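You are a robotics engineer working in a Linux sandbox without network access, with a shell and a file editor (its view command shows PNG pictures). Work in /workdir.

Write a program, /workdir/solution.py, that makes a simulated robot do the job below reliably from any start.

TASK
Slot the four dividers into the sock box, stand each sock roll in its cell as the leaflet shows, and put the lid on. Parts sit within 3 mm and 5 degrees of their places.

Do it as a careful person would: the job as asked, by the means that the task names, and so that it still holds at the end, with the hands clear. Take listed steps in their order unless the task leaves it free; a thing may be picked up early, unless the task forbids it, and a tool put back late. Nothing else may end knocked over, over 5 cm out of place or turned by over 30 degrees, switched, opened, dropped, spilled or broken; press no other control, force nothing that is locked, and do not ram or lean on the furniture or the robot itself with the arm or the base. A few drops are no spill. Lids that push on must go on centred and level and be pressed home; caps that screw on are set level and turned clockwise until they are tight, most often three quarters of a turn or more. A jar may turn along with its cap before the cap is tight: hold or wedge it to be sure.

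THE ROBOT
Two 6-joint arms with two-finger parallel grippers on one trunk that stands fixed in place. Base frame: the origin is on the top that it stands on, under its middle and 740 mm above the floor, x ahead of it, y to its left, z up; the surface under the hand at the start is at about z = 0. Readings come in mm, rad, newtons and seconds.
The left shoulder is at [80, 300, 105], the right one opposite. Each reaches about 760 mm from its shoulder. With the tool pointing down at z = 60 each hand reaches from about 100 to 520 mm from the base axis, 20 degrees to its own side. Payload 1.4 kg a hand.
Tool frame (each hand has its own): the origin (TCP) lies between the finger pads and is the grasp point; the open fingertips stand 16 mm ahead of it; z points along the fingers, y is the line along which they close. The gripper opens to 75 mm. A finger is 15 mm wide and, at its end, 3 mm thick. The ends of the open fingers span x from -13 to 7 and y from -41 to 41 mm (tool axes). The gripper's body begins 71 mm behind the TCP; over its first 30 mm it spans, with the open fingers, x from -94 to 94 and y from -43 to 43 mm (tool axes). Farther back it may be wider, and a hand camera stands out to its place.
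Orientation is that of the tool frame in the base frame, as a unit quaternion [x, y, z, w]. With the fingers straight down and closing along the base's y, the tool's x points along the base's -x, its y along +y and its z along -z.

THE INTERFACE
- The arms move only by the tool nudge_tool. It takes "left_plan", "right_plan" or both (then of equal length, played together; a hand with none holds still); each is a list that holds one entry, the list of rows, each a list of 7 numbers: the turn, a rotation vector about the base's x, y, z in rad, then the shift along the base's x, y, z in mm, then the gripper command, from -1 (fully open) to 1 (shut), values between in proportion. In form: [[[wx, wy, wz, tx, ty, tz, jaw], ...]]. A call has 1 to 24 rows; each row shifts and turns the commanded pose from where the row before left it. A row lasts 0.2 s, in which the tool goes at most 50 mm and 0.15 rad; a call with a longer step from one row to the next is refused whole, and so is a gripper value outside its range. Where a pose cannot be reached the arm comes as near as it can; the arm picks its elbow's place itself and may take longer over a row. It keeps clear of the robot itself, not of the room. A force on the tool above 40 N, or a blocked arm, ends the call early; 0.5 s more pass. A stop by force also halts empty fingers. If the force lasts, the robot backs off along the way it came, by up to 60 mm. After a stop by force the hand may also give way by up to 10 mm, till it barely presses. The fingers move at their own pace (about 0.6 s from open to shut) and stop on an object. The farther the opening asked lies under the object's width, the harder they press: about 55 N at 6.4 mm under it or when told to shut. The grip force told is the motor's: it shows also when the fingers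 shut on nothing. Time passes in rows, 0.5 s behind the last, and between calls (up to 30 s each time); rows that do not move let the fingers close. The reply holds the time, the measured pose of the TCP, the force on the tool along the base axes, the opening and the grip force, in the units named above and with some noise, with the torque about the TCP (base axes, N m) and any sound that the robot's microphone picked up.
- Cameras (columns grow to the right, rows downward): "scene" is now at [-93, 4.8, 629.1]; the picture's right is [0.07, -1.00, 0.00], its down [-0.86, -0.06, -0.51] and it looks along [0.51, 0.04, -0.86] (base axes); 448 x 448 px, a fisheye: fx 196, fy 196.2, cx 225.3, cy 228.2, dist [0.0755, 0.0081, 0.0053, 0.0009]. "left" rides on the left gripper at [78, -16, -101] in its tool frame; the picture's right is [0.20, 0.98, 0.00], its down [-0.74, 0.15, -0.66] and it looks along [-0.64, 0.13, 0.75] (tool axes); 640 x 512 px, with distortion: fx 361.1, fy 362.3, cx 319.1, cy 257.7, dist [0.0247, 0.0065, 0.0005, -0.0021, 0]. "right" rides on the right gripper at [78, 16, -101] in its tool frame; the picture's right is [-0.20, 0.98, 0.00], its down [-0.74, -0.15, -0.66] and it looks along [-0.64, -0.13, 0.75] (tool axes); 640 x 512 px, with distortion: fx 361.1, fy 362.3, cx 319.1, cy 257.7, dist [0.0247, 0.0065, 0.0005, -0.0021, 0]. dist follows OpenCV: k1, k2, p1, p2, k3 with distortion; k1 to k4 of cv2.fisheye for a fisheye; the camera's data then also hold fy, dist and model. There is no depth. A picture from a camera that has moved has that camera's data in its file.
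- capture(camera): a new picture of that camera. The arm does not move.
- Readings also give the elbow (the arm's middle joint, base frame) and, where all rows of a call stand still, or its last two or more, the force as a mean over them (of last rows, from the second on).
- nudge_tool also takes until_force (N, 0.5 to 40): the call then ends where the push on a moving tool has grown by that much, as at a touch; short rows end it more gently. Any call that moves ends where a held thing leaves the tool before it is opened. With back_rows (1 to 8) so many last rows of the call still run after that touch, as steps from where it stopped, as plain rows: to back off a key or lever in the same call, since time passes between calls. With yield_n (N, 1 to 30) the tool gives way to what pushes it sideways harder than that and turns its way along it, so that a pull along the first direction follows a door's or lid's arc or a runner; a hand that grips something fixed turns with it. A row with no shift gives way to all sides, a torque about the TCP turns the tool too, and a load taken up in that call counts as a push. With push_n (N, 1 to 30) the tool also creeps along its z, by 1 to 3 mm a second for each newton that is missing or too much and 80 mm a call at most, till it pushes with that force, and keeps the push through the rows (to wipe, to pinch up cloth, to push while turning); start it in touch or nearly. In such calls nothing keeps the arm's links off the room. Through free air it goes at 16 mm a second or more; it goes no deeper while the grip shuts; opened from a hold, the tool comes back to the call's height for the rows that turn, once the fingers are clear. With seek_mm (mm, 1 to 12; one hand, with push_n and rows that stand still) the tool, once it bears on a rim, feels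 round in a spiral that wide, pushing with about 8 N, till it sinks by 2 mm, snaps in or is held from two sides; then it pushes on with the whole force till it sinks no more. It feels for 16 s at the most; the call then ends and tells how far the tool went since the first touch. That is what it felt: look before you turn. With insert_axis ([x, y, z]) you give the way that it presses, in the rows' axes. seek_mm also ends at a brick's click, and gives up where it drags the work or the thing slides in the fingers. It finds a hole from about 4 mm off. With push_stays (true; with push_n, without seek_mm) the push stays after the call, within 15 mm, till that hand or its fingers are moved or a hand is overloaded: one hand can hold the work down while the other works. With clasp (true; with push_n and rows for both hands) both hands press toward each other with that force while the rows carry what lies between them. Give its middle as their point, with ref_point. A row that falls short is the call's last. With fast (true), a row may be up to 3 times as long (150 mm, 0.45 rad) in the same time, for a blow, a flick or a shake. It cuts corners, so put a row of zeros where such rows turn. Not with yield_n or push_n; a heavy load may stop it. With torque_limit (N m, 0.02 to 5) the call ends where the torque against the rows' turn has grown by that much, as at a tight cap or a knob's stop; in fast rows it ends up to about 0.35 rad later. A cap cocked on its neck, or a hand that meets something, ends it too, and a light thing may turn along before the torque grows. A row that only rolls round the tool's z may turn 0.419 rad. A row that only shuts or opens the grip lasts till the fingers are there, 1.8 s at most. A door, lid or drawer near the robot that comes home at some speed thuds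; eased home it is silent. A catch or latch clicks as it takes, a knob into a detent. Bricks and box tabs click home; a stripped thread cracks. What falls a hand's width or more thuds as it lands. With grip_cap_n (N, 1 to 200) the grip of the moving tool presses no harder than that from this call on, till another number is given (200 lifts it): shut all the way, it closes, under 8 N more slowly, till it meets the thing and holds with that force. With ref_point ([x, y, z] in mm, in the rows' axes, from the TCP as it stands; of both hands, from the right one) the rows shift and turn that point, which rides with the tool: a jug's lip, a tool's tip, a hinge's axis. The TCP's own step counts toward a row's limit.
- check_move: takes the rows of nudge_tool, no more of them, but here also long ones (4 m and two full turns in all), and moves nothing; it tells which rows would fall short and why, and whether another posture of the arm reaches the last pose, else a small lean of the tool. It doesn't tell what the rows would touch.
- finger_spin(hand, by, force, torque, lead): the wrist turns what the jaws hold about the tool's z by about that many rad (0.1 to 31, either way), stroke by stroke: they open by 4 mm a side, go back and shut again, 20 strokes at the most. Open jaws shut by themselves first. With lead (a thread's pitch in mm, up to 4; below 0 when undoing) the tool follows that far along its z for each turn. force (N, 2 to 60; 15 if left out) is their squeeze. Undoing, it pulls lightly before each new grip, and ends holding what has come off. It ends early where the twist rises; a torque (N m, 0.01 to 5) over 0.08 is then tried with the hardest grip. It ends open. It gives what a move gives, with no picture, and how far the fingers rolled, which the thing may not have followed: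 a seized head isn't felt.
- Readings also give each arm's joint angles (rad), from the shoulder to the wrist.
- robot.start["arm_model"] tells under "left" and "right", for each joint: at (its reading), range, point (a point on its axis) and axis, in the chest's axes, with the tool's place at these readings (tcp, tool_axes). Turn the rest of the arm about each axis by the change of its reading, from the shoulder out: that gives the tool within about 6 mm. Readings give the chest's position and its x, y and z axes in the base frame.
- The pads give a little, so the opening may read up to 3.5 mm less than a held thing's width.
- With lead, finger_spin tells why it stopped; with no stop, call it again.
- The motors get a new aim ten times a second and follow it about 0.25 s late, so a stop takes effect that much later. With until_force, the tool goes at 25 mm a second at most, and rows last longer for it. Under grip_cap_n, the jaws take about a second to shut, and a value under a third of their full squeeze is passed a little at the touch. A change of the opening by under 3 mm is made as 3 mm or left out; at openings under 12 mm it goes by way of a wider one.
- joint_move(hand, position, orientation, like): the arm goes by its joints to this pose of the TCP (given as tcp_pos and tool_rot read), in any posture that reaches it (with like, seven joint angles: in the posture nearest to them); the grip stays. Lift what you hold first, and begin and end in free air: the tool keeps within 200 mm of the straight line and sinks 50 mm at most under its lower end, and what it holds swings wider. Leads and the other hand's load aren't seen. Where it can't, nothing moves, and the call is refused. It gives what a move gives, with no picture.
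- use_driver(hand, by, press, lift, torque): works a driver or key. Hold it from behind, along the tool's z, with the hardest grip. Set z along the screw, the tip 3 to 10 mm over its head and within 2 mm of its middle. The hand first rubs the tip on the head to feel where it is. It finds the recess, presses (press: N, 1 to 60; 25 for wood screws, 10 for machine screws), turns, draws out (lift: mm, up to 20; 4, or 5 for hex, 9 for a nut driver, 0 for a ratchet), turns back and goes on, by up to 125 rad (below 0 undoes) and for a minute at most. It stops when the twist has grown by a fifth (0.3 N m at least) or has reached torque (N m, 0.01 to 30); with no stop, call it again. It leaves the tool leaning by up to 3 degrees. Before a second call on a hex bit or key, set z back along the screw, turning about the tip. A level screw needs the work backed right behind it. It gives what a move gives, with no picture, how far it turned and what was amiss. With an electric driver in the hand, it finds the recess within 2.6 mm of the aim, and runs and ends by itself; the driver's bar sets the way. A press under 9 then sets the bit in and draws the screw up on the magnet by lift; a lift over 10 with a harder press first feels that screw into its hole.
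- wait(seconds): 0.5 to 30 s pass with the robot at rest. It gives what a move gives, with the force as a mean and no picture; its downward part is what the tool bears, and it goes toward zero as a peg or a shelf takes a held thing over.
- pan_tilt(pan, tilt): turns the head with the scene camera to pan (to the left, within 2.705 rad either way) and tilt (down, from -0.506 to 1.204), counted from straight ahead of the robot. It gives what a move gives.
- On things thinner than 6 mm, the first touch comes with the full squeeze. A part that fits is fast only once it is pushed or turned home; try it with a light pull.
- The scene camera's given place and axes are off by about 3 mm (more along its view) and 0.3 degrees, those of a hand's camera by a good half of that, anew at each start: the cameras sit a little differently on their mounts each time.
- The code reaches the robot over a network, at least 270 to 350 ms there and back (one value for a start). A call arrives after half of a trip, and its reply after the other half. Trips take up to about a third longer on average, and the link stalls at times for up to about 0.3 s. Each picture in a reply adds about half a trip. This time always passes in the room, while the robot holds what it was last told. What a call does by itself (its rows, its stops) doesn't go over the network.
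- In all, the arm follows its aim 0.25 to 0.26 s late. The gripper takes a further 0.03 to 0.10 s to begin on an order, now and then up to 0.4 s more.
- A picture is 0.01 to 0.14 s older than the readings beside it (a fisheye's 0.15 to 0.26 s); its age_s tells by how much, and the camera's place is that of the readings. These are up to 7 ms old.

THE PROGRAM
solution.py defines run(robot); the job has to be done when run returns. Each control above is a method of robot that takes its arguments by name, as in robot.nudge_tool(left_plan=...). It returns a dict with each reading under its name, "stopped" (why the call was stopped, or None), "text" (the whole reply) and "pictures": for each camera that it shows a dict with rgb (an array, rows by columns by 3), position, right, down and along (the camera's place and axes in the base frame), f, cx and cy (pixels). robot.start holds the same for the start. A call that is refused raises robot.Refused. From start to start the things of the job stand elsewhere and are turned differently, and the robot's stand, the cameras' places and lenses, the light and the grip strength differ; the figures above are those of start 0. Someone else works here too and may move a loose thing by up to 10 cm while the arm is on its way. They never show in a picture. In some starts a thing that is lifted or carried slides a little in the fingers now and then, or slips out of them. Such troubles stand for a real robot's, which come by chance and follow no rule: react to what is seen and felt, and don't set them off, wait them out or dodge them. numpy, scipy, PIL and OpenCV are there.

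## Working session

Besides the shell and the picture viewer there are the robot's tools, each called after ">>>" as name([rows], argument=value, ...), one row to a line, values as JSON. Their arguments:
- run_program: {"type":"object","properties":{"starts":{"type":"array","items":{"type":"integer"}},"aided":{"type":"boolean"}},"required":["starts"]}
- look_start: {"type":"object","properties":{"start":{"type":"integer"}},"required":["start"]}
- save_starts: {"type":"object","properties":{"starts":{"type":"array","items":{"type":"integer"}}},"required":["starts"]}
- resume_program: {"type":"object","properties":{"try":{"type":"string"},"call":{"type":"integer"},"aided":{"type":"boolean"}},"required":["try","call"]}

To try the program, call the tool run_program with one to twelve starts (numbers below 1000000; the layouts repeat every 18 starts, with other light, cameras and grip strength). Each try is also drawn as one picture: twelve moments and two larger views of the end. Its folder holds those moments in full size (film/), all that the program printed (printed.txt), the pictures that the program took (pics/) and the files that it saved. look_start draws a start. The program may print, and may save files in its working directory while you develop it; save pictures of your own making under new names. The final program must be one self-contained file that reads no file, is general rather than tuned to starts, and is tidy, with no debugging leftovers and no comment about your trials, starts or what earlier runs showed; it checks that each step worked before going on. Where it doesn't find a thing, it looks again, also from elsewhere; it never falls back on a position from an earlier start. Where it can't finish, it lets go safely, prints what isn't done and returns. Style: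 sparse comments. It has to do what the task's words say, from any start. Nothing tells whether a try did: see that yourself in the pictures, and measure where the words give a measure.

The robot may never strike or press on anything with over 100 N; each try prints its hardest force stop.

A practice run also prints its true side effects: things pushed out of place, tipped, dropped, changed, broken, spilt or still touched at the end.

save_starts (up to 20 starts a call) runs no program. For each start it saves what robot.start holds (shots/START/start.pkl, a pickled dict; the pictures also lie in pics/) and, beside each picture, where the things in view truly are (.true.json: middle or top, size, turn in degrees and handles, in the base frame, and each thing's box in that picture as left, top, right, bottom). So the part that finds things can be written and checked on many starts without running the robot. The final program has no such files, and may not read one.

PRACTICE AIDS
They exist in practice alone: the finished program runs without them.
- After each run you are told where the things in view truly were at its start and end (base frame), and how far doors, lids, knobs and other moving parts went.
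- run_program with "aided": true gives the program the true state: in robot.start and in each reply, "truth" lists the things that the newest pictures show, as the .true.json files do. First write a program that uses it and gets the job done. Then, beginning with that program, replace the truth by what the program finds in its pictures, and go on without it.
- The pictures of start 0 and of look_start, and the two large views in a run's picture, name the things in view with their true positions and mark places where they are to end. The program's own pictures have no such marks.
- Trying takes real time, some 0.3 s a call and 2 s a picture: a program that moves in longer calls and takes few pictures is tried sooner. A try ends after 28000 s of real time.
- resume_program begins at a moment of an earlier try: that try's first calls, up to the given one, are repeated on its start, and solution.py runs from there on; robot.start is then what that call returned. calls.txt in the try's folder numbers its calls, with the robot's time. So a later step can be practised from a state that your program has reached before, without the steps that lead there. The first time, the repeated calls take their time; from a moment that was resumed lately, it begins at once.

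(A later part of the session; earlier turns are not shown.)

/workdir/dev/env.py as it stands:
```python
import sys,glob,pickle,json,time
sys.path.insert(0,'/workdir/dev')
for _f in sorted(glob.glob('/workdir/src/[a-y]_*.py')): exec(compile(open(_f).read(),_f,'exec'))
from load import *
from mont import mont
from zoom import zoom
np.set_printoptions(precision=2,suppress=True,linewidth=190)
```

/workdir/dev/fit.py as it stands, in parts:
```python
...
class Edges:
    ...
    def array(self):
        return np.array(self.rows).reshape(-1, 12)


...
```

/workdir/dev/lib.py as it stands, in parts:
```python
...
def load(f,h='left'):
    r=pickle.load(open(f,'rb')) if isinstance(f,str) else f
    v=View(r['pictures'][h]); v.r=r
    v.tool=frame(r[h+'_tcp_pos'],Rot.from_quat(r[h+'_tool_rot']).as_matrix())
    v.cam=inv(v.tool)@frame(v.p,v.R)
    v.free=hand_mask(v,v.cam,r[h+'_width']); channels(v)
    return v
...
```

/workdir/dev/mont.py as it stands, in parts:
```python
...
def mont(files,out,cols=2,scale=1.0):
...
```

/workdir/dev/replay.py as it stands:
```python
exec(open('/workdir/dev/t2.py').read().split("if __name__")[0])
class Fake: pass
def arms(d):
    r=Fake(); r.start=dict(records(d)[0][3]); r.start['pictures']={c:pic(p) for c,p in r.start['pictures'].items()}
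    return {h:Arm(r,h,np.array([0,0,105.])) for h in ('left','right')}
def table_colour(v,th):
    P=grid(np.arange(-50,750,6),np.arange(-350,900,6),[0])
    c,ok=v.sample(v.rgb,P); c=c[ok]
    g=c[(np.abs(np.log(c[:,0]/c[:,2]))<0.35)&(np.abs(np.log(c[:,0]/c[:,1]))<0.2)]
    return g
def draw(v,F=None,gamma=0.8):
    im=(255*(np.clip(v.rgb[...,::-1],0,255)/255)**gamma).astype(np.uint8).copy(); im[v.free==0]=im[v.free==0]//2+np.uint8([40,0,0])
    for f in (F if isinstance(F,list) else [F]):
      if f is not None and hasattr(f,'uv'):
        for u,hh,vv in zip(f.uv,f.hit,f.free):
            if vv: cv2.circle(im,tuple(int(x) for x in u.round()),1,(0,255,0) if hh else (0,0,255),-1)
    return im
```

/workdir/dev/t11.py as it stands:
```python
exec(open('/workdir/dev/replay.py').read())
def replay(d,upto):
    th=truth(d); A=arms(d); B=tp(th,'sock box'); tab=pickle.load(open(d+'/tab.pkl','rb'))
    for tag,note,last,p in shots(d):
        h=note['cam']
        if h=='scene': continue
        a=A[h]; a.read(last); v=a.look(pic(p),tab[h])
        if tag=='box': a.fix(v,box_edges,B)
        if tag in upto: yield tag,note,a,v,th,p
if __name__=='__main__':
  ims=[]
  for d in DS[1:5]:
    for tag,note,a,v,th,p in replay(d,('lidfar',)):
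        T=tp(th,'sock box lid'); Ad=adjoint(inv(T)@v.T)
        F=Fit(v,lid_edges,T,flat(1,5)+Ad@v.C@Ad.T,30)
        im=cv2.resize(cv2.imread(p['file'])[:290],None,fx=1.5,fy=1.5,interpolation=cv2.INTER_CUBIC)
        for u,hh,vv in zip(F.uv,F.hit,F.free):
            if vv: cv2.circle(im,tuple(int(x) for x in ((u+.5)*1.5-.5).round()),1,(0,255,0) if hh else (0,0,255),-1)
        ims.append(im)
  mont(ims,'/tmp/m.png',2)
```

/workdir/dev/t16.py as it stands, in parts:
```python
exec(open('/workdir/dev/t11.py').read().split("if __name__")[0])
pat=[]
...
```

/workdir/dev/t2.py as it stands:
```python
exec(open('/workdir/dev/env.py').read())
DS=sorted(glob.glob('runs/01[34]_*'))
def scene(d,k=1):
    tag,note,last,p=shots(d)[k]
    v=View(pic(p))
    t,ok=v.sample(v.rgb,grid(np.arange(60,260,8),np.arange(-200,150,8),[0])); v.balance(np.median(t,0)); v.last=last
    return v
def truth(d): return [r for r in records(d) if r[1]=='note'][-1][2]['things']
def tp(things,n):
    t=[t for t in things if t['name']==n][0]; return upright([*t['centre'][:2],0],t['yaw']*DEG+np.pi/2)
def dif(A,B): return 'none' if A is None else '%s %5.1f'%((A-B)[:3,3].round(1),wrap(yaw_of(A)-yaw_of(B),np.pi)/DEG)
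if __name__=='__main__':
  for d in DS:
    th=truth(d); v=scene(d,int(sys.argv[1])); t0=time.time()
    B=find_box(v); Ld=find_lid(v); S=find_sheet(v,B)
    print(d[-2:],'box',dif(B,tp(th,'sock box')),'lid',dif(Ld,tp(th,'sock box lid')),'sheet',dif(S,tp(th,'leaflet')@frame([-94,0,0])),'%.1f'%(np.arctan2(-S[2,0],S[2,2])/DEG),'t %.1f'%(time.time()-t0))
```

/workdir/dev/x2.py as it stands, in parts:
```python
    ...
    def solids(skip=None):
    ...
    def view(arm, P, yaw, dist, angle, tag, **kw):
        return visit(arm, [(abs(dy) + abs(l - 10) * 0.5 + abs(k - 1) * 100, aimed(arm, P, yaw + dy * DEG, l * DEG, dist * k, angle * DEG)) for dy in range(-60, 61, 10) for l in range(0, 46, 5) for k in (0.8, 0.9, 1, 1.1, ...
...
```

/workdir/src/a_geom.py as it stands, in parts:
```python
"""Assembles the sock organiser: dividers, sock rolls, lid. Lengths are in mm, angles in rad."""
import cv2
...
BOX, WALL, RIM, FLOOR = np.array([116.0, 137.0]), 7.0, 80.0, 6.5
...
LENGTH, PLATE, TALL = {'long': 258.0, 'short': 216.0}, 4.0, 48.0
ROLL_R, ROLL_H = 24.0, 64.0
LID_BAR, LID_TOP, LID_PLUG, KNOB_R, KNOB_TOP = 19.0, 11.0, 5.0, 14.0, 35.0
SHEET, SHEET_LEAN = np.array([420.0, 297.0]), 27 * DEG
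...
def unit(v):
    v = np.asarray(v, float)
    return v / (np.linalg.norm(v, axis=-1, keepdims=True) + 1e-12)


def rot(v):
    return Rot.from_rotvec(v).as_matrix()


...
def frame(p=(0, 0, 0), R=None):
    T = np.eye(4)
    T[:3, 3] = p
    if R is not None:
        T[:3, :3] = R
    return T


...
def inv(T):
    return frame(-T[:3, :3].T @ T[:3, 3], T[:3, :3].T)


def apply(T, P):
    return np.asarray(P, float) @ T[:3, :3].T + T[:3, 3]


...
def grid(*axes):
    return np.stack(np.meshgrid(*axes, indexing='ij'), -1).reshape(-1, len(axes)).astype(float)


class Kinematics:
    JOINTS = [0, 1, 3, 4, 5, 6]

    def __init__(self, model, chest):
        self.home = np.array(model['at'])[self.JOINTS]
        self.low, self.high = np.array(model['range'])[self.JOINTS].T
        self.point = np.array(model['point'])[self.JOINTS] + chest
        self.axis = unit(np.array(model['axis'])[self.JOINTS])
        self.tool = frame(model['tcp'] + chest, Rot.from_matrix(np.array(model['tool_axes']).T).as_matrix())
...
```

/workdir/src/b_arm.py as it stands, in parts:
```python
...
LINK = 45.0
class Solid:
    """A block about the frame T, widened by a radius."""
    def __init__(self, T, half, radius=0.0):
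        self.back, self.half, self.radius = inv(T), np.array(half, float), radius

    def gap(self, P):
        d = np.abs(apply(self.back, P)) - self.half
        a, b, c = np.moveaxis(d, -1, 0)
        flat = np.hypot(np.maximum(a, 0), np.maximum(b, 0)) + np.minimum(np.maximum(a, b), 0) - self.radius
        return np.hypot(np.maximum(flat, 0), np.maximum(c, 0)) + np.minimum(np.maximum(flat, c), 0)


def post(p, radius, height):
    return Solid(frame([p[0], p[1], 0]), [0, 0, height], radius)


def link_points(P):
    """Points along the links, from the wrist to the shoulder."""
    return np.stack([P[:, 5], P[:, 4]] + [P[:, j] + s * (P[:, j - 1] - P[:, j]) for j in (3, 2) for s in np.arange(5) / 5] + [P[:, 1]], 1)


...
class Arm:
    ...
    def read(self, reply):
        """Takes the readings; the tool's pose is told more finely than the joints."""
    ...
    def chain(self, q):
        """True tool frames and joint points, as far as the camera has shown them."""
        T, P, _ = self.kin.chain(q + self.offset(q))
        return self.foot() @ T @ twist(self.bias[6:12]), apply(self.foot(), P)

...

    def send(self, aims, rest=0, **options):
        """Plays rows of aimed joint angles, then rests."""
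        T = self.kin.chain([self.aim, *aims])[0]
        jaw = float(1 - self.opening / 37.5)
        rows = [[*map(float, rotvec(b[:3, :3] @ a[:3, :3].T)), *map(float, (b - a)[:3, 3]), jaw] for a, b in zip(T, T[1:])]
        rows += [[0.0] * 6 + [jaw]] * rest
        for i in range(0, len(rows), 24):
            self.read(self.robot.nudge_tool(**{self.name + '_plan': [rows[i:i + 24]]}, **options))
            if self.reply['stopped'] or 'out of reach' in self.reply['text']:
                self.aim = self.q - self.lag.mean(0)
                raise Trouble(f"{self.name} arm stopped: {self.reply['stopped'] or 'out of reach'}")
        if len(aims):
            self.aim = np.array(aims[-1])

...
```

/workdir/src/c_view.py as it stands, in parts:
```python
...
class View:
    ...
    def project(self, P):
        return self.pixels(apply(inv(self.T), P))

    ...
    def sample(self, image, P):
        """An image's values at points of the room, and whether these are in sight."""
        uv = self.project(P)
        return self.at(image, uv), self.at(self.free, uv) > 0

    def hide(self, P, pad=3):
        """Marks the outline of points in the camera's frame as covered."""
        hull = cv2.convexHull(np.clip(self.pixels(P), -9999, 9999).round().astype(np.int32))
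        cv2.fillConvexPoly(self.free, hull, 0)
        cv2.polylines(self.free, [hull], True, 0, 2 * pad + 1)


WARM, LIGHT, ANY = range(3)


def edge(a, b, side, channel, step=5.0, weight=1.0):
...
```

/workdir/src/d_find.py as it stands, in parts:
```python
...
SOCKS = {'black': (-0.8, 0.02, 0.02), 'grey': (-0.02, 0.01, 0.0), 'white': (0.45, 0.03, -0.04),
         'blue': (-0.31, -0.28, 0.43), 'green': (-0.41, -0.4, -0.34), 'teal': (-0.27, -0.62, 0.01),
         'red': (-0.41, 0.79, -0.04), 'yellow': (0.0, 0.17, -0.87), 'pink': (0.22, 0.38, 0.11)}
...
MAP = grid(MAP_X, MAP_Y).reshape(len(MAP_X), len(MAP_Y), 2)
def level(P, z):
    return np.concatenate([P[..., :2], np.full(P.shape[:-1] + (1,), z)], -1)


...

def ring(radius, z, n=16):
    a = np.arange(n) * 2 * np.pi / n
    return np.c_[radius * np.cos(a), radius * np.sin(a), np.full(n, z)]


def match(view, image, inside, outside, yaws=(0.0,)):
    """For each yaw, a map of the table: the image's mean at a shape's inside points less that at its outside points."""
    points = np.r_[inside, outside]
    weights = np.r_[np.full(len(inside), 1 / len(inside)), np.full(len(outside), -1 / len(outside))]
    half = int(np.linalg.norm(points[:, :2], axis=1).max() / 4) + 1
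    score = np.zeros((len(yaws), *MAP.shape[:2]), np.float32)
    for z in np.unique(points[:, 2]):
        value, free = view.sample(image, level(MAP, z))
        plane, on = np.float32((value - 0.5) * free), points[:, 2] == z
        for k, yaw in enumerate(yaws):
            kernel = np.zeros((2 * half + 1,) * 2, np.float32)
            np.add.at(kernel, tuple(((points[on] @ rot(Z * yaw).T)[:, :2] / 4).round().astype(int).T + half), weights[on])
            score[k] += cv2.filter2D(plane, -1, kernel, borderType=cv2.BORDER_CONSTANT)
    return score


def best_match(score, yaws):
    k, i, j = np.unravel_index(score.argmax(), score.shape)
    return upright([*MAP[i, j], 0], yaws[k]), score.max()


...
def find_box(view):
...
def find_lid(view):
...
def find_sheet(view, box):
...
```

View /tmp/m.png

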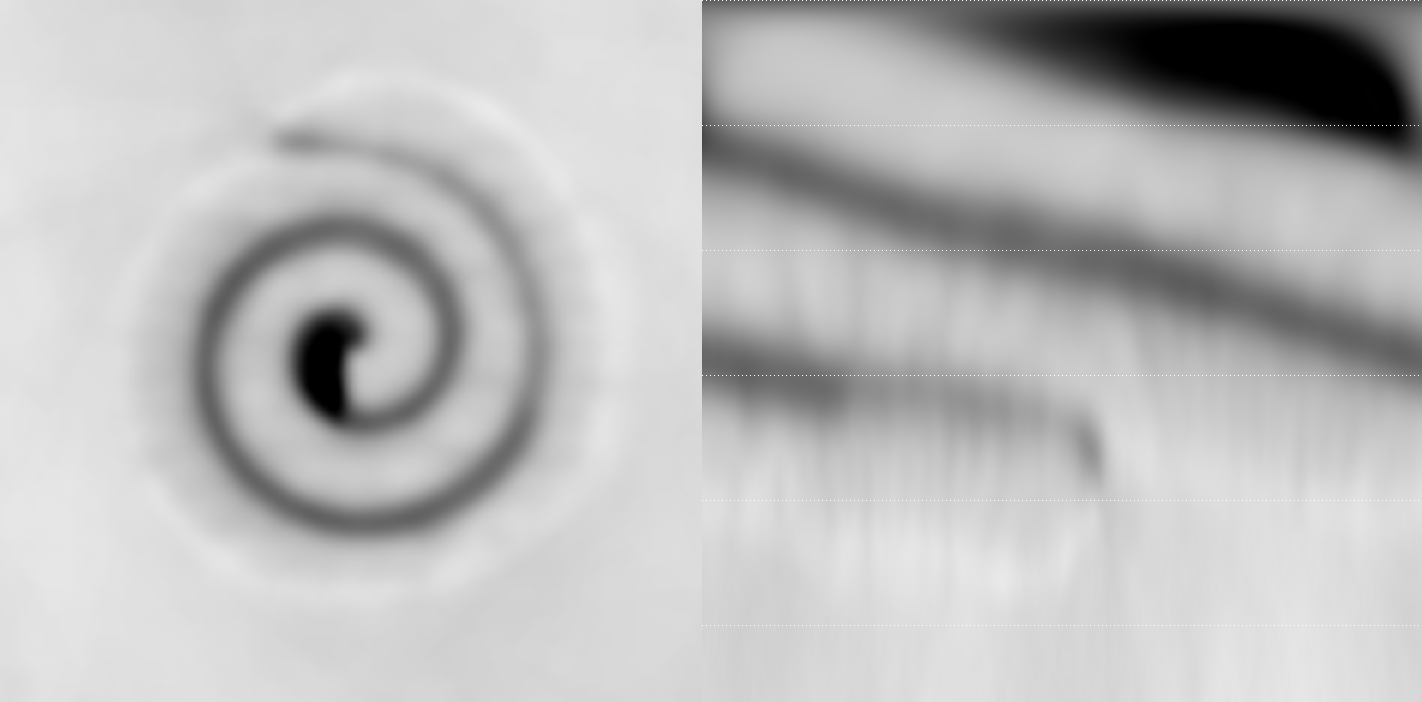

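```bash
cd /workdir && cat >> src/d_find.py <<'E'


def spirals(view, T, reach, least=0.4):
    """Centres, scores and tones of the socks' spirals in the plane of T, the best first."""
    x, y = np.mgrid[-19:20, -19:20]
    r = np.hypot(x, y)
    window = np.clip((19 - r) / 3, 0, 1) * np.clip(r / 3, 0, 1)
    window /= window.sum()
    wave = window * np.exp(1j * (r * 2 * np.pi / SPIRAL - np.arctan2(y, x)))
    axis = np.arange(-reach - 19, reach + 20)
    tone, free = view.sample(view.tone, apply(T, grid(axis, axis, [0])).reshape(len(axis), len(axis), 3))
    detail = np.clip(tone[..., 0] - cv2.GaussianBlur(tone[..., 0], (0, 0), 3), -0.3, 0.3) * free
    power, seen = (fftconvolve(a, window, 'valid') for a in (detail ** 2, free * 1.0))
    score = np.abs(fftconvolve(detail, wave[::-1, ::-1], 'valid')) / np.sqrt(power + 0.02 ** 2) * (seen > 0.8)
    found = []
    for i, j in np.argwhere((score == maximum_filter(score, 35)) & (score > least)):
        if min(i, j) > 0 and max(i, j) < 2 * reach:
            fine = [0.5 * (a - c) / (a - 2 * b + c) for a, b, c in (score[i - 1:i + 2, j], score[i, j - 1:j + 2])]
            top = tone[i:i + 39, j:j + 39][(r < 17) & free[i:i + 39, j:j + 39]]
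            found.append((apply(T, np.r_[np.array([i, j]) - reach + fine, 0]), score[i, j], np.median(top, 0)))
    return sorted(found, key=lambda f: -f[1])
E
sed -i 's/^ROLL_R, ROLL_H = 24.0, 64.0/ROLL_R, ROLL_H, GROOVE, SPIRAL = 24.0, 64.0, 62.0, 8.4/' src/a_geom.py
cat > dev/t18.py <<'E'
exec(open('/workdir/dev/t11.py').read().split("if __name__")[0])
rows=[];miss=[]
for d in DS[int(sys.argv[1])::2]:
    for tag,note,a,v,th,p in replay(d,('roll','box','leaflet','dividers','lidfar')):
        t0=time.time()
        c=v.T[:3,3]+unit(v.T[:3,2]*[1,1,0])*120
        F=spirals(v,frame([c[0],c[1],GROOVE]),280,0.25); dt=time.time()-t0
        R=[t for t in th if 'roll' in t['name']]; got=set()
        for P,s,tone in F:
            e=[np.linalg.norm(P[:2]-t['centre'][:2]) for t in R]; k=int(np.argmin(e))
            rows.append((d[-2:],tag,R[k]['name'].split()[0] if e[k]<20 else None,s,np.linalg.norm(P-v.T[:3,3]),e[k],tone,P,p['file'])); 
            if e[k]<20: got.add(k)
        for k,t in enumerate(R):
            P=ring(20,62)+[*t['centre'][:2],0]
            if k not in got and v.sample(v.light,P)[1].all(): miss.append((d[-2:],tag,t['name'],np.linalg.norm(P[0]-v.T[:3,3]).round()))
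pickle.dump((rows,miss),open('/tmp/r%s.pkl'%sys.argv[1],'wb')); print(dt)
E
export OMP_NUM_THREADS=1; python3 dev/t18.py 0 & python3 dev/t18.py 1; wait; python3 - <<'E'
import pickle,numpy as np
np.set_printoptions(precision=2,suppress=True,linewidth=190)
rows=[];miss=[]
for k in (0,1):
    a,b=pickle.load(open('/tmp/r%d.pkl'%k,'rb')); rows+=a; miss+=b
T=[r for r in rows if r[2]]; F=[r for r in rows if not r[2]]
for lo,hi in((0,220),(220,280),(280,340),(340,400),(400,600)):
    s=[r[3] for r in T if lo<=r[4]<hi]; print(lo,hi,len(s),np.percentile(s,[0,5,25,50,100]),'missed',sum(lo<=m[3]<hi for m in miss))
print('false',len(F)); 
for r in sorted(F,key=lambda r:-r[3])[:14]: print(r[0],r[1],'%.2f %.0f %.0f'%r[3:6],r[6],r[7].round())
print([m for m in miss if m[3]<340])
for n in sorted({r[2] for r in T}):
    t=np.array([r[6] for r in T if r[2]==n and r[3]>0.4]); print(n,len(t),t.mean(0),t.std(0),t[:,0].min().round(2),t[:,0].max().round(2))
E
```

```text
0.05333518981933594
0.05887627601623535
0 220 204 [0.32 0.39 0.5  0.53 0.58] missed 1
220 280 56 [0.26 0.41 0.49 0.52 0.59] missed 1
280 340 61 [0.26 0.37 0.44 0.47 0.57] missed 1
340 400 58 [0.25 0.36 0.43 0.46 0.57] missed 0
400 600 51 [0.29 0.32 0.36 0.4  0.58] missed 33
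false 383
33 roll 0.50 276 21 [-0.05  0.02 -0.01] [ 587. -308.   62.]
19 dividers 0.36 180 260 [-0.25  0.23 -0.32] [253. 296.  62.]
22 roll 0.35 266 85 [-0.2   0.03 -0.06] [ 302. -143.   62.]
22 dividers 0.34 229 354 [-0.28  0.22 -0.29] [256. 494.  62.]
21 lidfar 0.34 278 588 [ 0.02  0.22 -0.49] [539. 513.  62.]
34 roll 0.33 276 83 [-0.86 -0.27  0.43] [ 295. -136.   62.]
20 lidfar 0.32 270 497 [-0.04  0.23 -0.46] [476. 591.  62.]
20 dividers 0.32 227 351 [-0.24  0.22 -0.28] [254. 494.  62.]
30 lidfar 0.32 269 234 [-0.14  0.24 -0.46] [562. 492.  62.]
29 dividers 0.32 235 317 [-0.21  0.22 -0.29] [255. 439.  62.]
19 lidfar 0.32 281 323 [-0.03  0.23 -0.5 ] [456. 419.  62.]
30 roll 0.32 309 208 [ 0.03  0.22 -0.44] [557. 466.  62.]
18 dividers 0.32 236 337 [-0.26  0.22 -0.28] [254. 489.  62.]
28 dividers 0.32 226 394 [-0.36  0.23 -0.29] [253. 490.  62.]
[('24', 'roll', 'white sock roll', np.float64(245.0)), ('24', 'roll', 'white sock roll', np.float64(206.0)), ('24', 'roll', 'white sock roll', np.float64(311.0))]
black 37 [-0.82  0.03 -0.  ] [0.15 0.   0.01] -1.22 -0.57
blue 36 [-0.42 -0.26  0.41] [0.16 0.03 0.02] -0.74 -0.07
green 42 [-0.49 -0.39 -0.37] [0.13 0.03 0.02] -0.73 -0.28
grey 44 [-0.13  0.02 -0.01] [0.17 0.   0.  ] -0.57 0.2
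pink 46 [0.12 0.41 0.1 ] [0.14 0.02 0.01] -0.08 0.39
red 43 [-0.48  0.82 -0.05] [0.16 0.06 0.01] -0.71 -0.14
teal 45 [-0.34 -0.59  0.  ] [0.14 0.05 0.  ] -0.61 -0.06
white 46 [ 0.36  0.04 -0.05] [0.11 0.01 0.01] 0.13 0.6
yellow 37 [-0.14  0.2  -0.91] [0.15 0.01 0.05] -0.47 0.07
```

```bash
cd /workdir && python3 - <<'E'
s=open('src/d_find.py').read()
old=s[s.index('def spirals'):]
new='''def spirals(view, T, reach):
    """Centres, scores and tones of the socks' spirals in the plane of T, the best first."""
    x, y = np.mgrid[-19:20, -19:20]
    r, angle = np.hypot(x, y), np.arctan2(y, x)
    window = np.clip((18 - r) / 3, 0, 1) * np.clip(r / 3, 0, 1)
    window /= window.sum()
    wave = np.exp(1j * (r * 2 * np.pi / SPIRAL - angle))
    sectors = window * np.maximum(np.cos(angle - np.arange(8)[:, None, None] * np.pi / 4), 0) ** 2 * 4
    axis = np.arange(-reach - 19, reach + 20)
    tone, free = view.sample(view.tone, apply(T, grid(axis, axis, [0])).reshape(len(axis), len(axis), 3))
    detail = np.clip(tone[..., 0] - cv2.GaussianBlur(tone[..., 0], (0, 0), 2.5), -0.15, 0.15) * free
    power, seen = (fftconvolve(a, window, 'valid') for a in (detail ** 2, free * 1.0))
    answer = fftconvolve(detail, (window * wave)[::-1, ::-1], 'valid')
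    score = np.abs(answer) / np.sqrt(power + 0.015 ** 2) * (seen > 0.8)
    found = []
    for i, j in np.argwhere((score == maximum_filter(score, 35)) & (score > 0.3)):
        if min(i, j) > 0 and max(i, j) < 2 * reach:
            patch = np.s_[i:i + 39, j:j + 39]
            fine = [0.5 * (a - c) / (a - 2 * b + c) for a, b, c in (score[i - 1:i + 2, j], score[i, j - 1:j + 2])]
            match = (sectors * detail[patch] * (wave * np.conj(answer[i, j])).real).sum((1, 2)) / abs(answer[i, j])
            even = np.sort(match / np.sqrt((sectors * detail[patch] ** 2).sum((1, 2)) + 0.015 ** 2))[:4].mean()
            if even > 0.2:
                found.append((apply(T, np.r_[np.array([i, j]) - reach + fine, 0]), even, np.median(tone[patch][(r < 17) & free[patch]], 0)))
    return sorted(found, key=lambda f: -f[1])
'''
open('src/d_find.py','w').write(s.replace(old,new))
s=open('dev/t18.py').read()
s=s.replace(",280,0.25)",",280)").replace("            e=[np","""            g,ok=v.sample(v.tone,np.concatenate([ring(r,0,40) for r in (45,60,75,90)])+P*[1,1,0]); g=g[ok&(np.abs(g[:,1:])<0.08).all(1)&(np.abs(g[:,0]+0.05)<0.5)]
            tone=np.r_[tone,tone[0]-np.median(g[:,0]) if len(g)>15 else np.nan]
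            e=[np""").replace("<20","<25")
open('dev/t18.py','w').write(s)
E
cat > dev/t18r.py <<'E'
import pickle,numpy as np
np.set_printoptions(precision=2,suppress=True,linewidth=190)
rows=[];miss=[]
for k in (0,1):
    a,b=pickle.load(open('/tmp/r%d.pkl'%k,'rb')); rows+=a; miss+=b
T=[r for r in rows if r[2]]; F=[r for r in rows if not r[2]]
for lo,hi in((0,220),(220,280),(280,340),(340,400),(400,600)):
    s=[r[3] for r in T if lo<=r[4]<hi]; print(lo,hi,len(s),np.percentile(s,[0,5,25,50,100]),'missed',sum(lo<=m[3]<hi for m in miss))
print('false',len(F)); 
for r in sorted(F,key=lambda r:-r[3])[:8]: print(r[0],r[1],'%.2f %.0f %.0f'%r[3:6],r[6],r[7].round())
for r in sorted([r for r in T if r[4]<280],key=lambda r:r[3])[:8]: print(r[0],r[1],r[2],'%.2f %.0f %.0f'%r[3:6],r[6],r[7].round(),r[8][-12:])
print([m for m in miss if m[3]<340])
for n in sorted({r[2] for r in T}):
    t=np.array([r[6] for r in T if r[2]==n and r[3]>0.33]); print(n,len(t),np.nanmean(t,0),np.nanstd(t,0),np.nanmin(t[:,[0,3]],0),np.nanmax(t[:,[0,3]],0),np.isnan(t[:,3]).sum())
E
export OMP_NUM_THREADS=1; python3 dev/t18.py 0 & python3 dev/t18.py 1; wait; python3 dev/t18r.py
```

```text
0.0734720230102539
0.07775425910949707
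0 220 204 [0.26 0.37 0.49 0.53 0.59] missed 1
220 280 57 [0.21 0.34 0.48 0.52 0.6 ] missed 1
280 340 60 [0.25 0.34 0.42 0.48 0.58] missed 1
340 400 57 [0.26 0.32 0.41 0.45 0.57] missed 0
400 600 51 [0.21 0.28 0.32 0.38 0.59] missed 33
false 17
19 dividers 0.26 180 260 [-0.25  0.23 -0.32   nan] [253. 296.  62.]
30 roll 0.24 309 208 [ 0.03  0.22 -0.44  0.11] [557. 466.  62.]
20 dividers 0.24 227 351 [-0.24  0.22 -0.28 -0.15] [254. 494.  62.]
33 dividers 0.23 183 242 [-0.31  0.23 -0.31   nan] [249. 294.  62.]
18 dividers 0.23 236 337 [-0.26  0.22 -0.28 -0.25] [254. 489.  62.]
22 dividers 0.23 229 354 [-0.28  0.22 -0.29   nan] [256. 494.  62.]
29 dividers 0.23 235 317 [-0.21  0.22 -0.29 -0.03] [255. 439.  62.]
26 box 0.23 346 305 [-0.22  0.33 -0.6    nan] [279. 357.  62.]
26 roll blue 0.21 220 5 [-0.42 -0.28  0.43 -0.37] [ 357. -325.   62.] 66_right.png
24 box blue 0.26 273 2 [-0.32 -0.27  0.42 -0.27] [161. 321.  62.] 014_left.png
24 roll blue 0.26 196 2 [-0.55 -0.26  0.42 -0.24] [160. 317.  62.] 043_left.png
18 roll black 0.28 192 7 [-0.94  0.04 -0.   -0.91] [ 377. -111.   62.] 66_right.png
18 roll black 0.31 186 11 [-0.85  0.04 -0.   -0.82] [ 376. -115.   62.] 68_right.png
19 roll pink 0.31 214 6 [0.22 0.42 0.1  0.24] [ 343. -119.   62.] 59_right.png
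25 roll black 0.32 192 1 [-0.99  0.03  0.01 -0.8 ] [414.  71.  62.] 052_left.png
26 leaflet teal 0.32 279 3 [-0.45 -0.56 -0.   -0.2 ] [518. 141.  62.] 022_left.png
[('24', 'roll', 'white sock roll', np.float64(245.0)), ('24', 'roll', 'white sock roll', np.float64(206.0)), ('24', 'roll', 'white sock roll', np.float64(311.0))]
black 43 [-0.84  0.03 -0.   -0.79] [0.17 0.   0.01 0.14] [-1.32 -1.19] [-0.56 -0.56] 3
blue 37 [-0.42 -0.26  0.41 -0.37] [0.16 0.03 0.02 0.15] [-0.74 -0.66] [-0.07 -0.05] 1
green 43 [-0.49 -0.39 -0.37 -0.44] [0.14 0.03 0.02 0.13] [-0.73 -0.67] [-0.22 -0.19] 1
grey 45 [-0.13  0.02 -0.01 -0.07] [0.17 0.   0.   0.12] [-0.57 -0.43] [0.2  0.16] 0
pink 46 [0.12 0.41 0.1  0.18] [0.14 0.02 0.01 0.13] [-0.08 -0.1 ] [0.39 0.44] 4
red 51 [-0.45  0.81 -0.05 -0.4 ] [0.17 0.06 0.01 0.14] [-0.71 -0.71] [-0.1  -0.13] 7
teal 46 [-0.34 -0.59  0.   -0.28] [0.14 0.05 0.   0.1 ] [-0.61 -0.45] [-0.06 -0.02] 3
white 48 [ 0.37  0.04 -0.05  0.39] [0.11 0.01 0.01 0.11] [0.13 0.16] [0.6  0.64] 2
yellow 38 [-0.14  0.2  -0.91 -0.09] [0.15 0.01 0.05 0.12] [-0.47 -0.31] [0.07 0.18] 2
```

```bash
cd /workdir && cat > dev/t19.py <<'E'
exec(open('/workdir/dev/t2.py').read().split("if __name__")[0])
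ims=[]
V=[(scene(d),truth(d)) for d in DS]
for n in ('grey','white','black'):
  for v,th in V:
    t=[t for t in th if t['name'].startswith(n)][0]
    u=v.project(np.array([t['centre']]))[0].round().astype(int)
    im=cv2.getRectSubPix(np.clip(v.rgb/np.median(v.rgb[200:330,150:300],(0,1))*120,0,255).astype(np.uint8)[...,::-1].copy(),(52,52),tuple(map(float,u)))
    im=cv2.resize(im,None,fx=4,fy=4,interpolation=cv2.INTER_CUBIC); cv2.putText(im,'%d,%d'%tuple(t['centre'][:2]),(2,12),0,0.45,(0,255,255)); ims.append(im)
mont(ims,'/tmp/m.png',9)
mont([np.clip(v.rgb[...,::-1],0,255).astype(np.uint8) for v,th in (V[0],V[16])],'/tmp/m2.png',2,2)
E
python3 dev/t19.py
```

```text
(no output)
```

View /tmp/m.png

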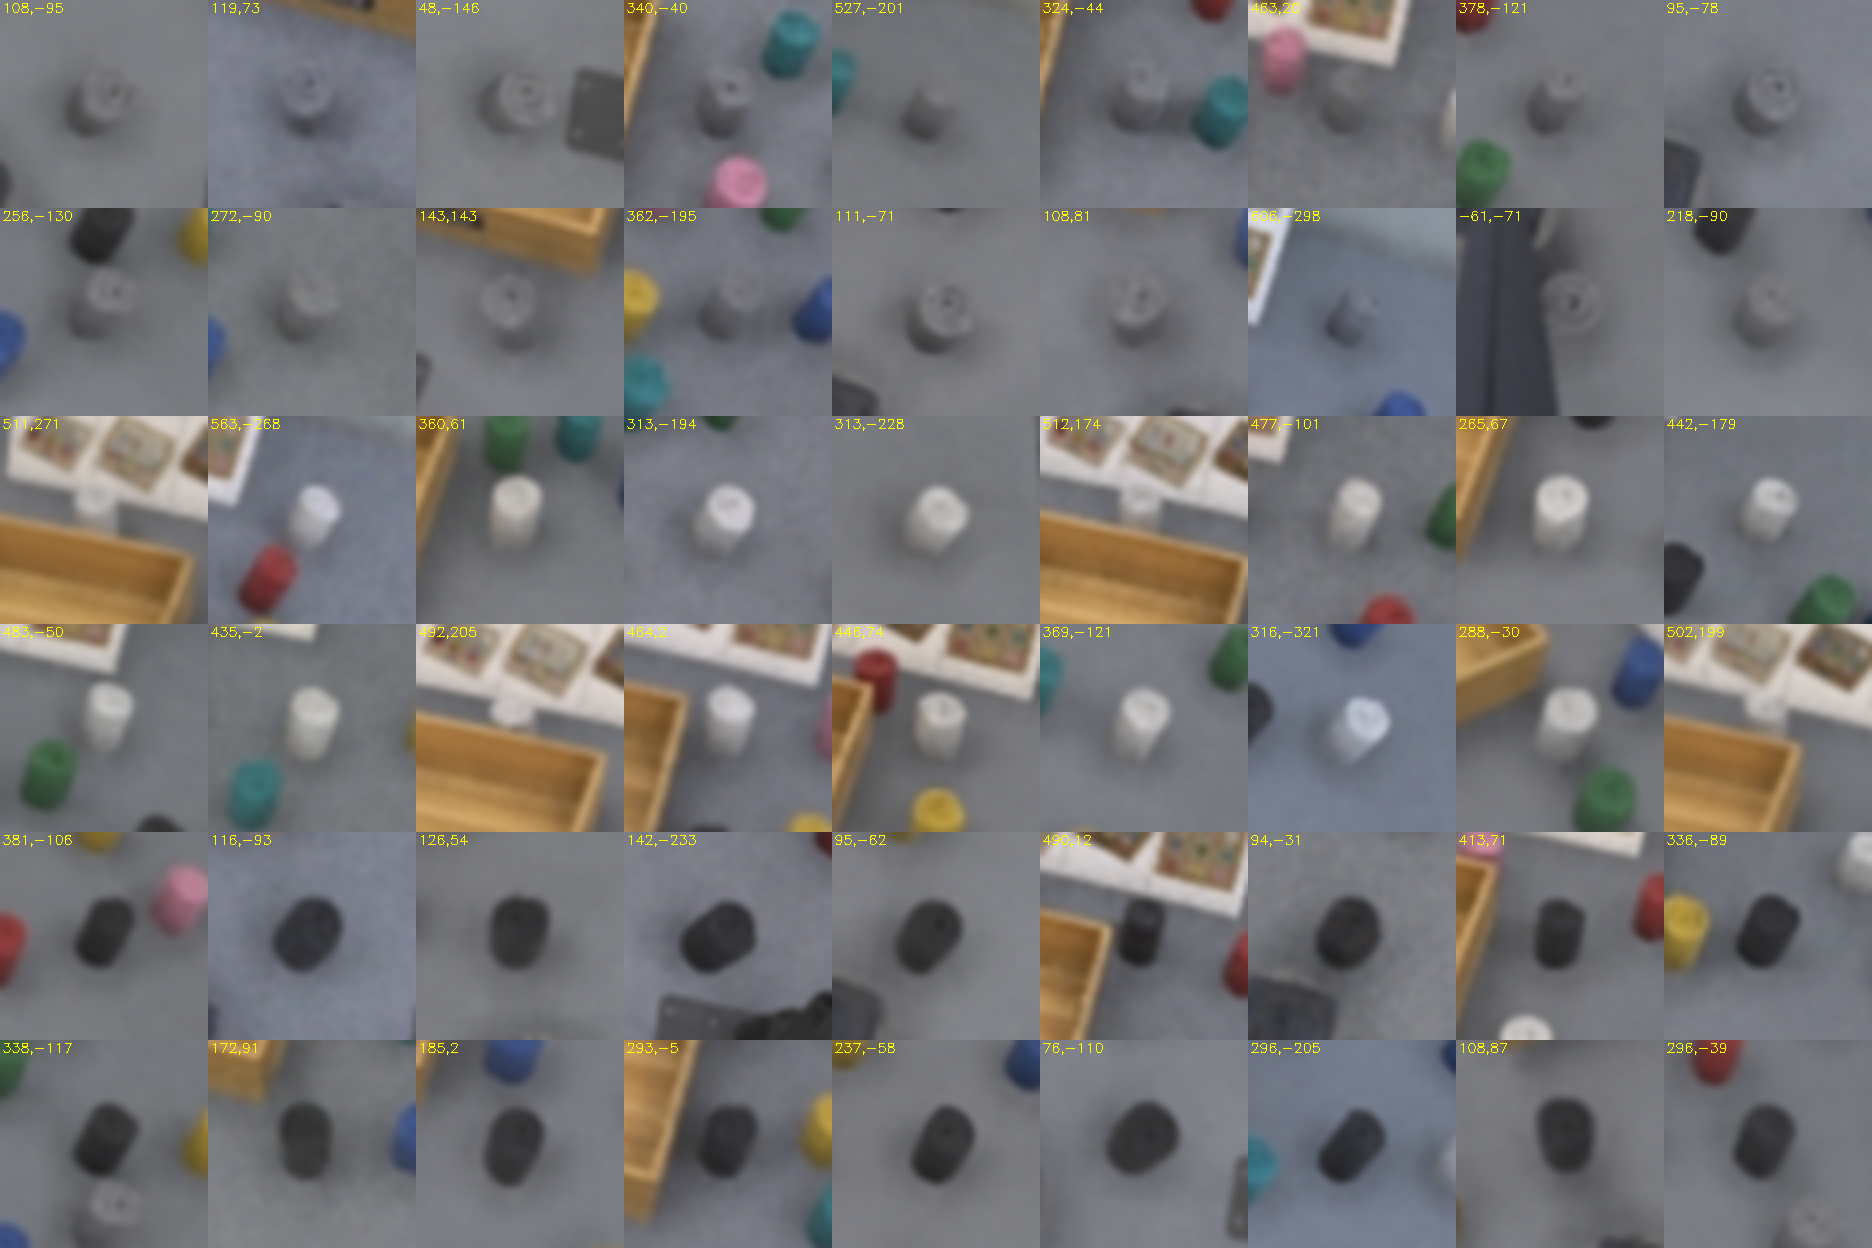

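View /tmp/m2.png

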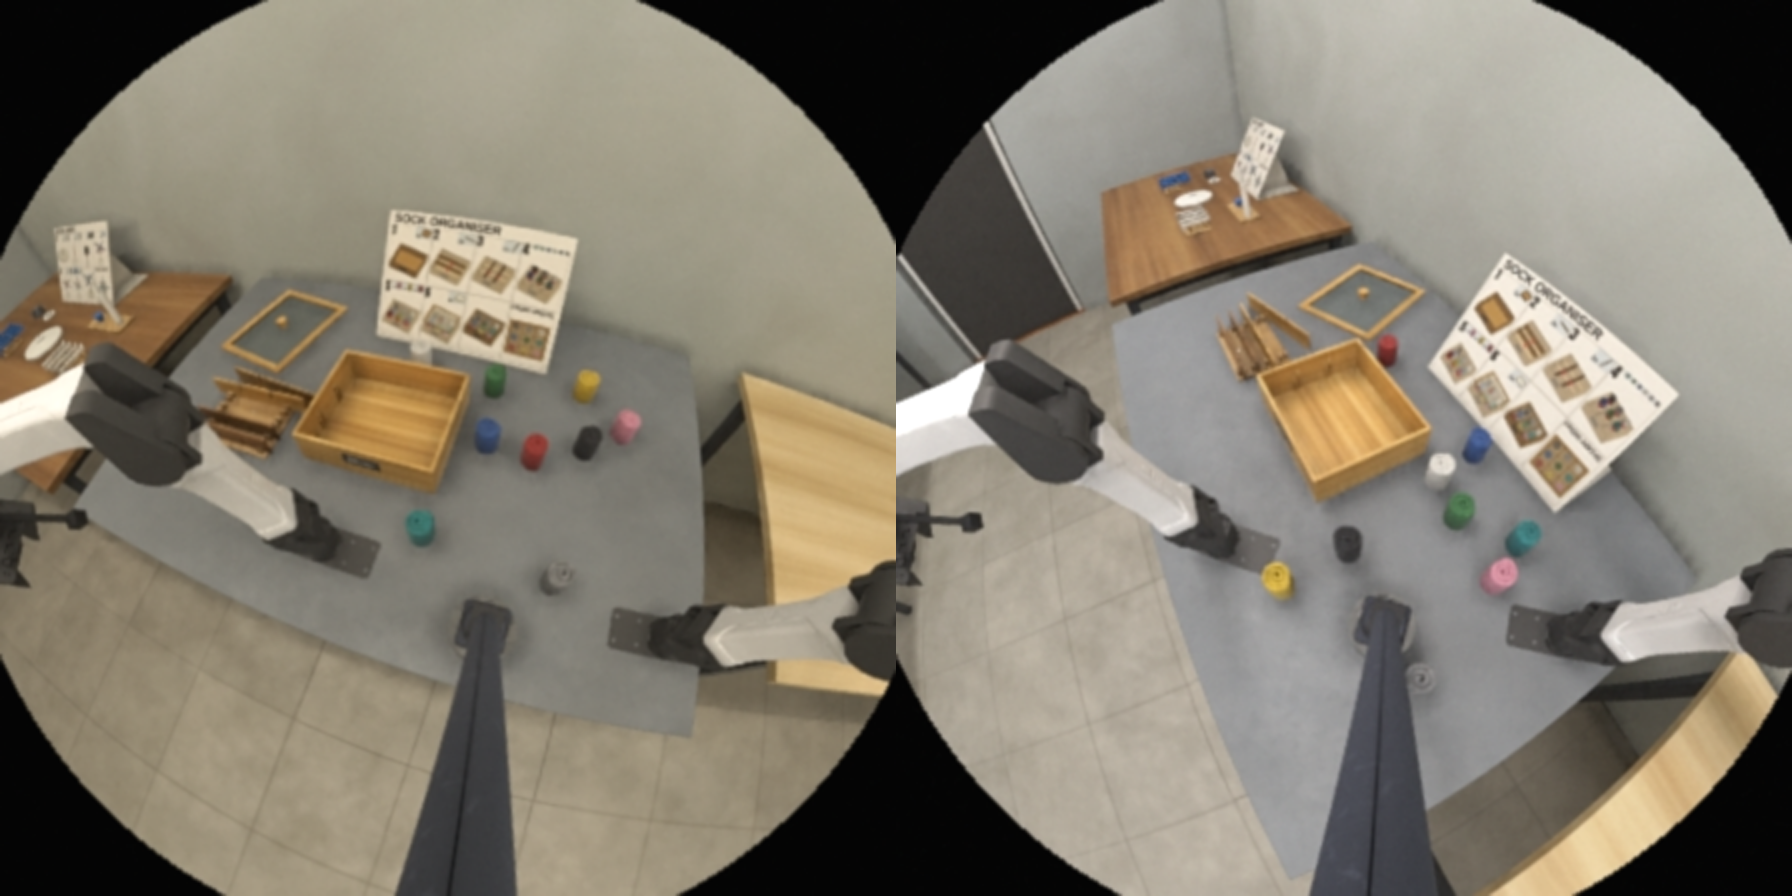

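```bash
cd /workdir && python3 - <<'E'
s=open('src/b_arm.py').read()
s=s.replace('''        self.back, self.half, self.radius = inv(T), np.array(half, float), radius
''','''        self.T, self.back, self.half, self.radius = T, inv(T), np.array(half, float), radius

    def hull(self):
        P = grid(*[[-1, 0, 1]] * 3) * self.half
        return apply(self.T, (P[:, None] + ring(self.radius, 0, 8)).reshape(-1, 3))
''')
s=s.replace('''def post(p, radius, height):
    return Solid(frame([p[0], p[1], 0]), [0, 0, height], radius)
''','''def block(T, half, height, radius=0.0):
    return Solid(T @ frame(Z * height / 2), [*half, height / 2], radius)


def post(p, radius, height):
    return block(frame([p[0], p[1], 0]), [0, 0], height, radius)


MAST = [Solid(frame([-64, 0, 320], rot(-Y * 0.2)), [22, 22, 330]), block(frame(), [42, 42], 45)]
''')
s=s.replace('''    def send(self, aims''','''    def body(self):
        """The arm as solids."""
        T, P = self.chain(self.q)
        links = [Solid(frame(p), [0, 0, LINK], LINK) for p in link_points(P)[0]]
        return links + [Solid(T[0] @ frame([0, 0, -55]), [100, 60, 75]), post(self.kin.base, 55, 130),
                        block(frame(self.kin.base - Y * 60 * self.side), [45, 60], 8)]

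    def send(self, aims''')
open('src/b_arm.py','w').write(s)
s=open('src/c_view.py').read()
s=s.replace('''        cv2.polylines(self.free, [hull], True, 0, 2 * pad + 1)
''','''        cv2.polylines(self.free, [hull], True, 0, 2 * pad + 1)

    def cover(self, solids, pad=1):
        for solid in solids:
            self.hide(apply(inv(self.T), solid.hull()), pad)
''')
open('src/c_view.py','w').write(s)
s=open('src/d_find.py').read()
ring=s[s.index('def ring('):s.index('def match(')]
s=s.replace(ring,'')
s+='''

def tone_gap(tone, name):
    """How far a tone lies from a sock's, in standard deviations."""
    want = np.array(SOCKS[name])
    return np.linalg.norm((tone - want) / np.r_[0.2, np.full(2, 0.04 + 0.1 * np.linalg.norm(want[1:]))], axis=-1)


def spot_roll(view, name, allowed):
    """The likeliest place of a roll in the scene picture, and a score."""
    shade = view.tone[..., 0]
    plain = (np.abs(view.tone[..., 1:]) < 0.09).all(-1)
    if name == 'grey':
        around = cv2.medianBlur(np.uint8(np.clip(128 + 100 * shade, 0, 255)), 31) / 100 - 1.28
        like = np.clip(cv2.GaussianBlur(np.abs(shade - around), (0, 0), 1.5) / 0.15, 0, 1) * plain * (np.abs(shade + 0.2) < 0.45)
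    else:
        lit = view.tone + np.clip(SOCKS[name][0] - shade, 0, 0.1 if name == 'white' else 0.7)[..., None] * X
        like = np.clip(3.5 - tone_gap(lit, name), 0, 1) * ~(plain & (np.abs(shade + 0.12) < 0.33))
    image = np.maximum(like, 0.4 * ~(plain & (np.abs(shade + 0.12) < 0.45))).astype(np.float32)
    inside = np.concatenate([ring(r, z, 8) for r in (8, 17) for z in (4, 32, 60)])
    T, score = best_match(match(view, image, inside, np.r_[ring(42, 0), ring(42, 60)]) * allowed, [0])
    return T[:3, 3], score
'''
open('src/d_find.py','w').write(s)
s=open('src/a_geom.py').read()
s=s.replace('class Kinematics:',ring+'class Kinematics:')
open('src/a_geom.py','w').write(s)
E
cat > dev/t20.py <<'E'
exec(open('/workdir/dev/replay.py').read())
ims=[]
for d in DS[int(sys.argv[1])::2]:
    th=truth(d); v=scene(d); A=arms(d)
    for a in A.values(): a.read(v.last); v.cover(a.body())
    v.cover(MAST)
    B=find_box(v); Ld=find_lid(v); S=find_sheet(v,B)
    v.cover([block(B,BOX,RIM),block(Ld,BOX,LID_TOP),Solid(S@frame([0,0,SHEET[1]/2]),[0,*SHEET/2])])
    P=level(MAP,0)
    allowed=(block(B,BOX,RIM).gap(P+Z*40)>20)&(np.linalg.norm(P-B[:3,3],axis=-1)<600)&(apply(inv(B),P)[...,0]<420)
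    o=d[-2:]; t0=time.time()
    im=draw(v)
    for n in sorted(SOCKS,key=lambda n:n=='grey'):
        p,s=spot_roll(v,n,allowed); t=[t for t in th if t['name'].startswith(n)][0]
        e=np.linalg.norm(p[:2]-t['centre'][:2]); o+=' %s %.2f %3.0f%s'%(n[:3],s,e,'!' if e>25 else ' ')
        if s>0.3: v.cover([post(p,32,70)],2)
        cv2.circle(im,tuple(int(x) for x in v.project(np.array([p+32*Z]))[0]),3,(0,0,255) if e>25 else (0,255,0),1)
    print(o,'%.1f'%(time.time()-t0)); ims.append(im[100:400,30:420])
mont(ims,'/tmp/m%s.png'%sys.argv[1],3,1.6)
E
export OMP_NUM_THREADS=1; python3 dev/t20.py 0 & python3 dev/t20.py 1; wait
```

```text
19 bla 0.91   9  whi 0.59  15  blu 0.78  10  gre 0.77   9  tea 0.31 264! red 0.68   5  yel 0.66   4  pin 0.30 257! gre 0.52  16  0.5
21 bla 0.74   9  whi 0.60   7  blu 0.92   8  gre 0.80  11  tea 0.78   6  red 0.81   8  yel 0.84   2  pin 0.81  13  gre 0.42   8  0.5
23 bla 0.62   2  whi 0.47 651! blu 0.88  10  gre 0.78   5  tea 0.74   7  red 0.79   6  yel 0.66  10  pin 0.69   9  gre 0.40   6  0.5
25 bla 0.80   5  whi 0.67  17  blu 0.90   7  gre 0.82   4  tea 0.70   9  red 0.78   4  yel 0.84   8  pin 0.30   5  gre 0.42  23  0.5
27 bla 0.82   6  whi 0.50 664! blu 0.84   6  gre 0.80  13  tea 0.78   9  red 0.83   3  yel 0.80   6  pin 0.32  11  gre 0.46  16  0.5
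29 bla 0.87   8  whi 0.51 610! blu 0.75   8  gre 0.79   5  tea 0.80   6  red 0.69   2  yel 0.89   3  pin 0.75   9  gre 0.55  22  0.5
31 bla 0.84   5  whi 0.51 609! blu 0.81   4  gre 0.82   6  tea 0.83   6  red 0.32 400! yel 0.77  10  pin 0.28 634! gre 0.53  19  0.5
33 bla 0.83   5  whi 0.50  14  blu 0.79   4  gre 0.79   8  tea 0.71   5  red 0.29 489! yel 0.29 324! pin 0.77   7  gre 0.42  35! 0.5
35 bla 0.81   3  whi 0.51 619! blu 0.81   2  gre 0.78   7  tea 0.71   1  red 0.76   8  yel 0.65   6  pin 0.91   1  gre 0.57  27! 0.5
18 bla 0.82   6  whi 0.51 631! blu 0.78   2  gre 0.69   8  tea 0.83   1  red 0.79   5  yel 0.79   7  pin 0.73   6  gre 0.58  22  0.5
20 bla 0.91   6  whi 0.55  30! blu 0.80   4  gre 0.37  10  tea 0.53   9  red 0.80   3  yel 0.73  15  pin 0.81   4  gre 0.42  26! 0.5
22 bla 0.94   7  whi 0.55   3  blu 0.87   4  gre 0.78   3  tea 0.77   5  red 0.33 389! yel 0.29 550! pin 0.72  19  gre 0.47  39! 0.5
24 bla 0.89   4  whi 0.56  11  blu 0.47  12  gre 0.79   7  tea 0.72   9  red 0.80   7  yel 0.81   4  pin 0.46   9  gre 0.42 294! 0.4
26 bla 0.82   6  whi 0.50 726! blu 0.79  12  gre 0.73   7  tea 0.32 387! red 0.61   5  yel 0.68   6  pin 0.30  35! gre 0.51  21  0.5
28 bla 0.86   5  whi 0.71  13  blu 0.84   8  gre 0.81   4  tea 0.76   4  red 0.30 310! yel 0.31 825! pin 0.65   9  gre 0.46  22  0.5
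30 bla 0.64   9  whi 0.45 643! blu 0.81  10  gre 0.80  12  tea 0.78   2  red 0.30 387! yel 0.70  11  pin 0.76   7  gre 0.36 383! 0.5
32 bla 0.87   4  whi 0.64  19  blu 0.84   3  gre 0.77   5  tea 0.78   5  red 0.32 413! yel 0.29 102! pin 0.29 336! gre 0.60  15  0.5
34 bla 0.90   5  whi 0.60  17  blu 0.57  10  gre 0.78   3  tea 0.78   7  red 0.58  12  yel 0.58  13  pin 0.73   1  gre 0.42 457! 0.5
```

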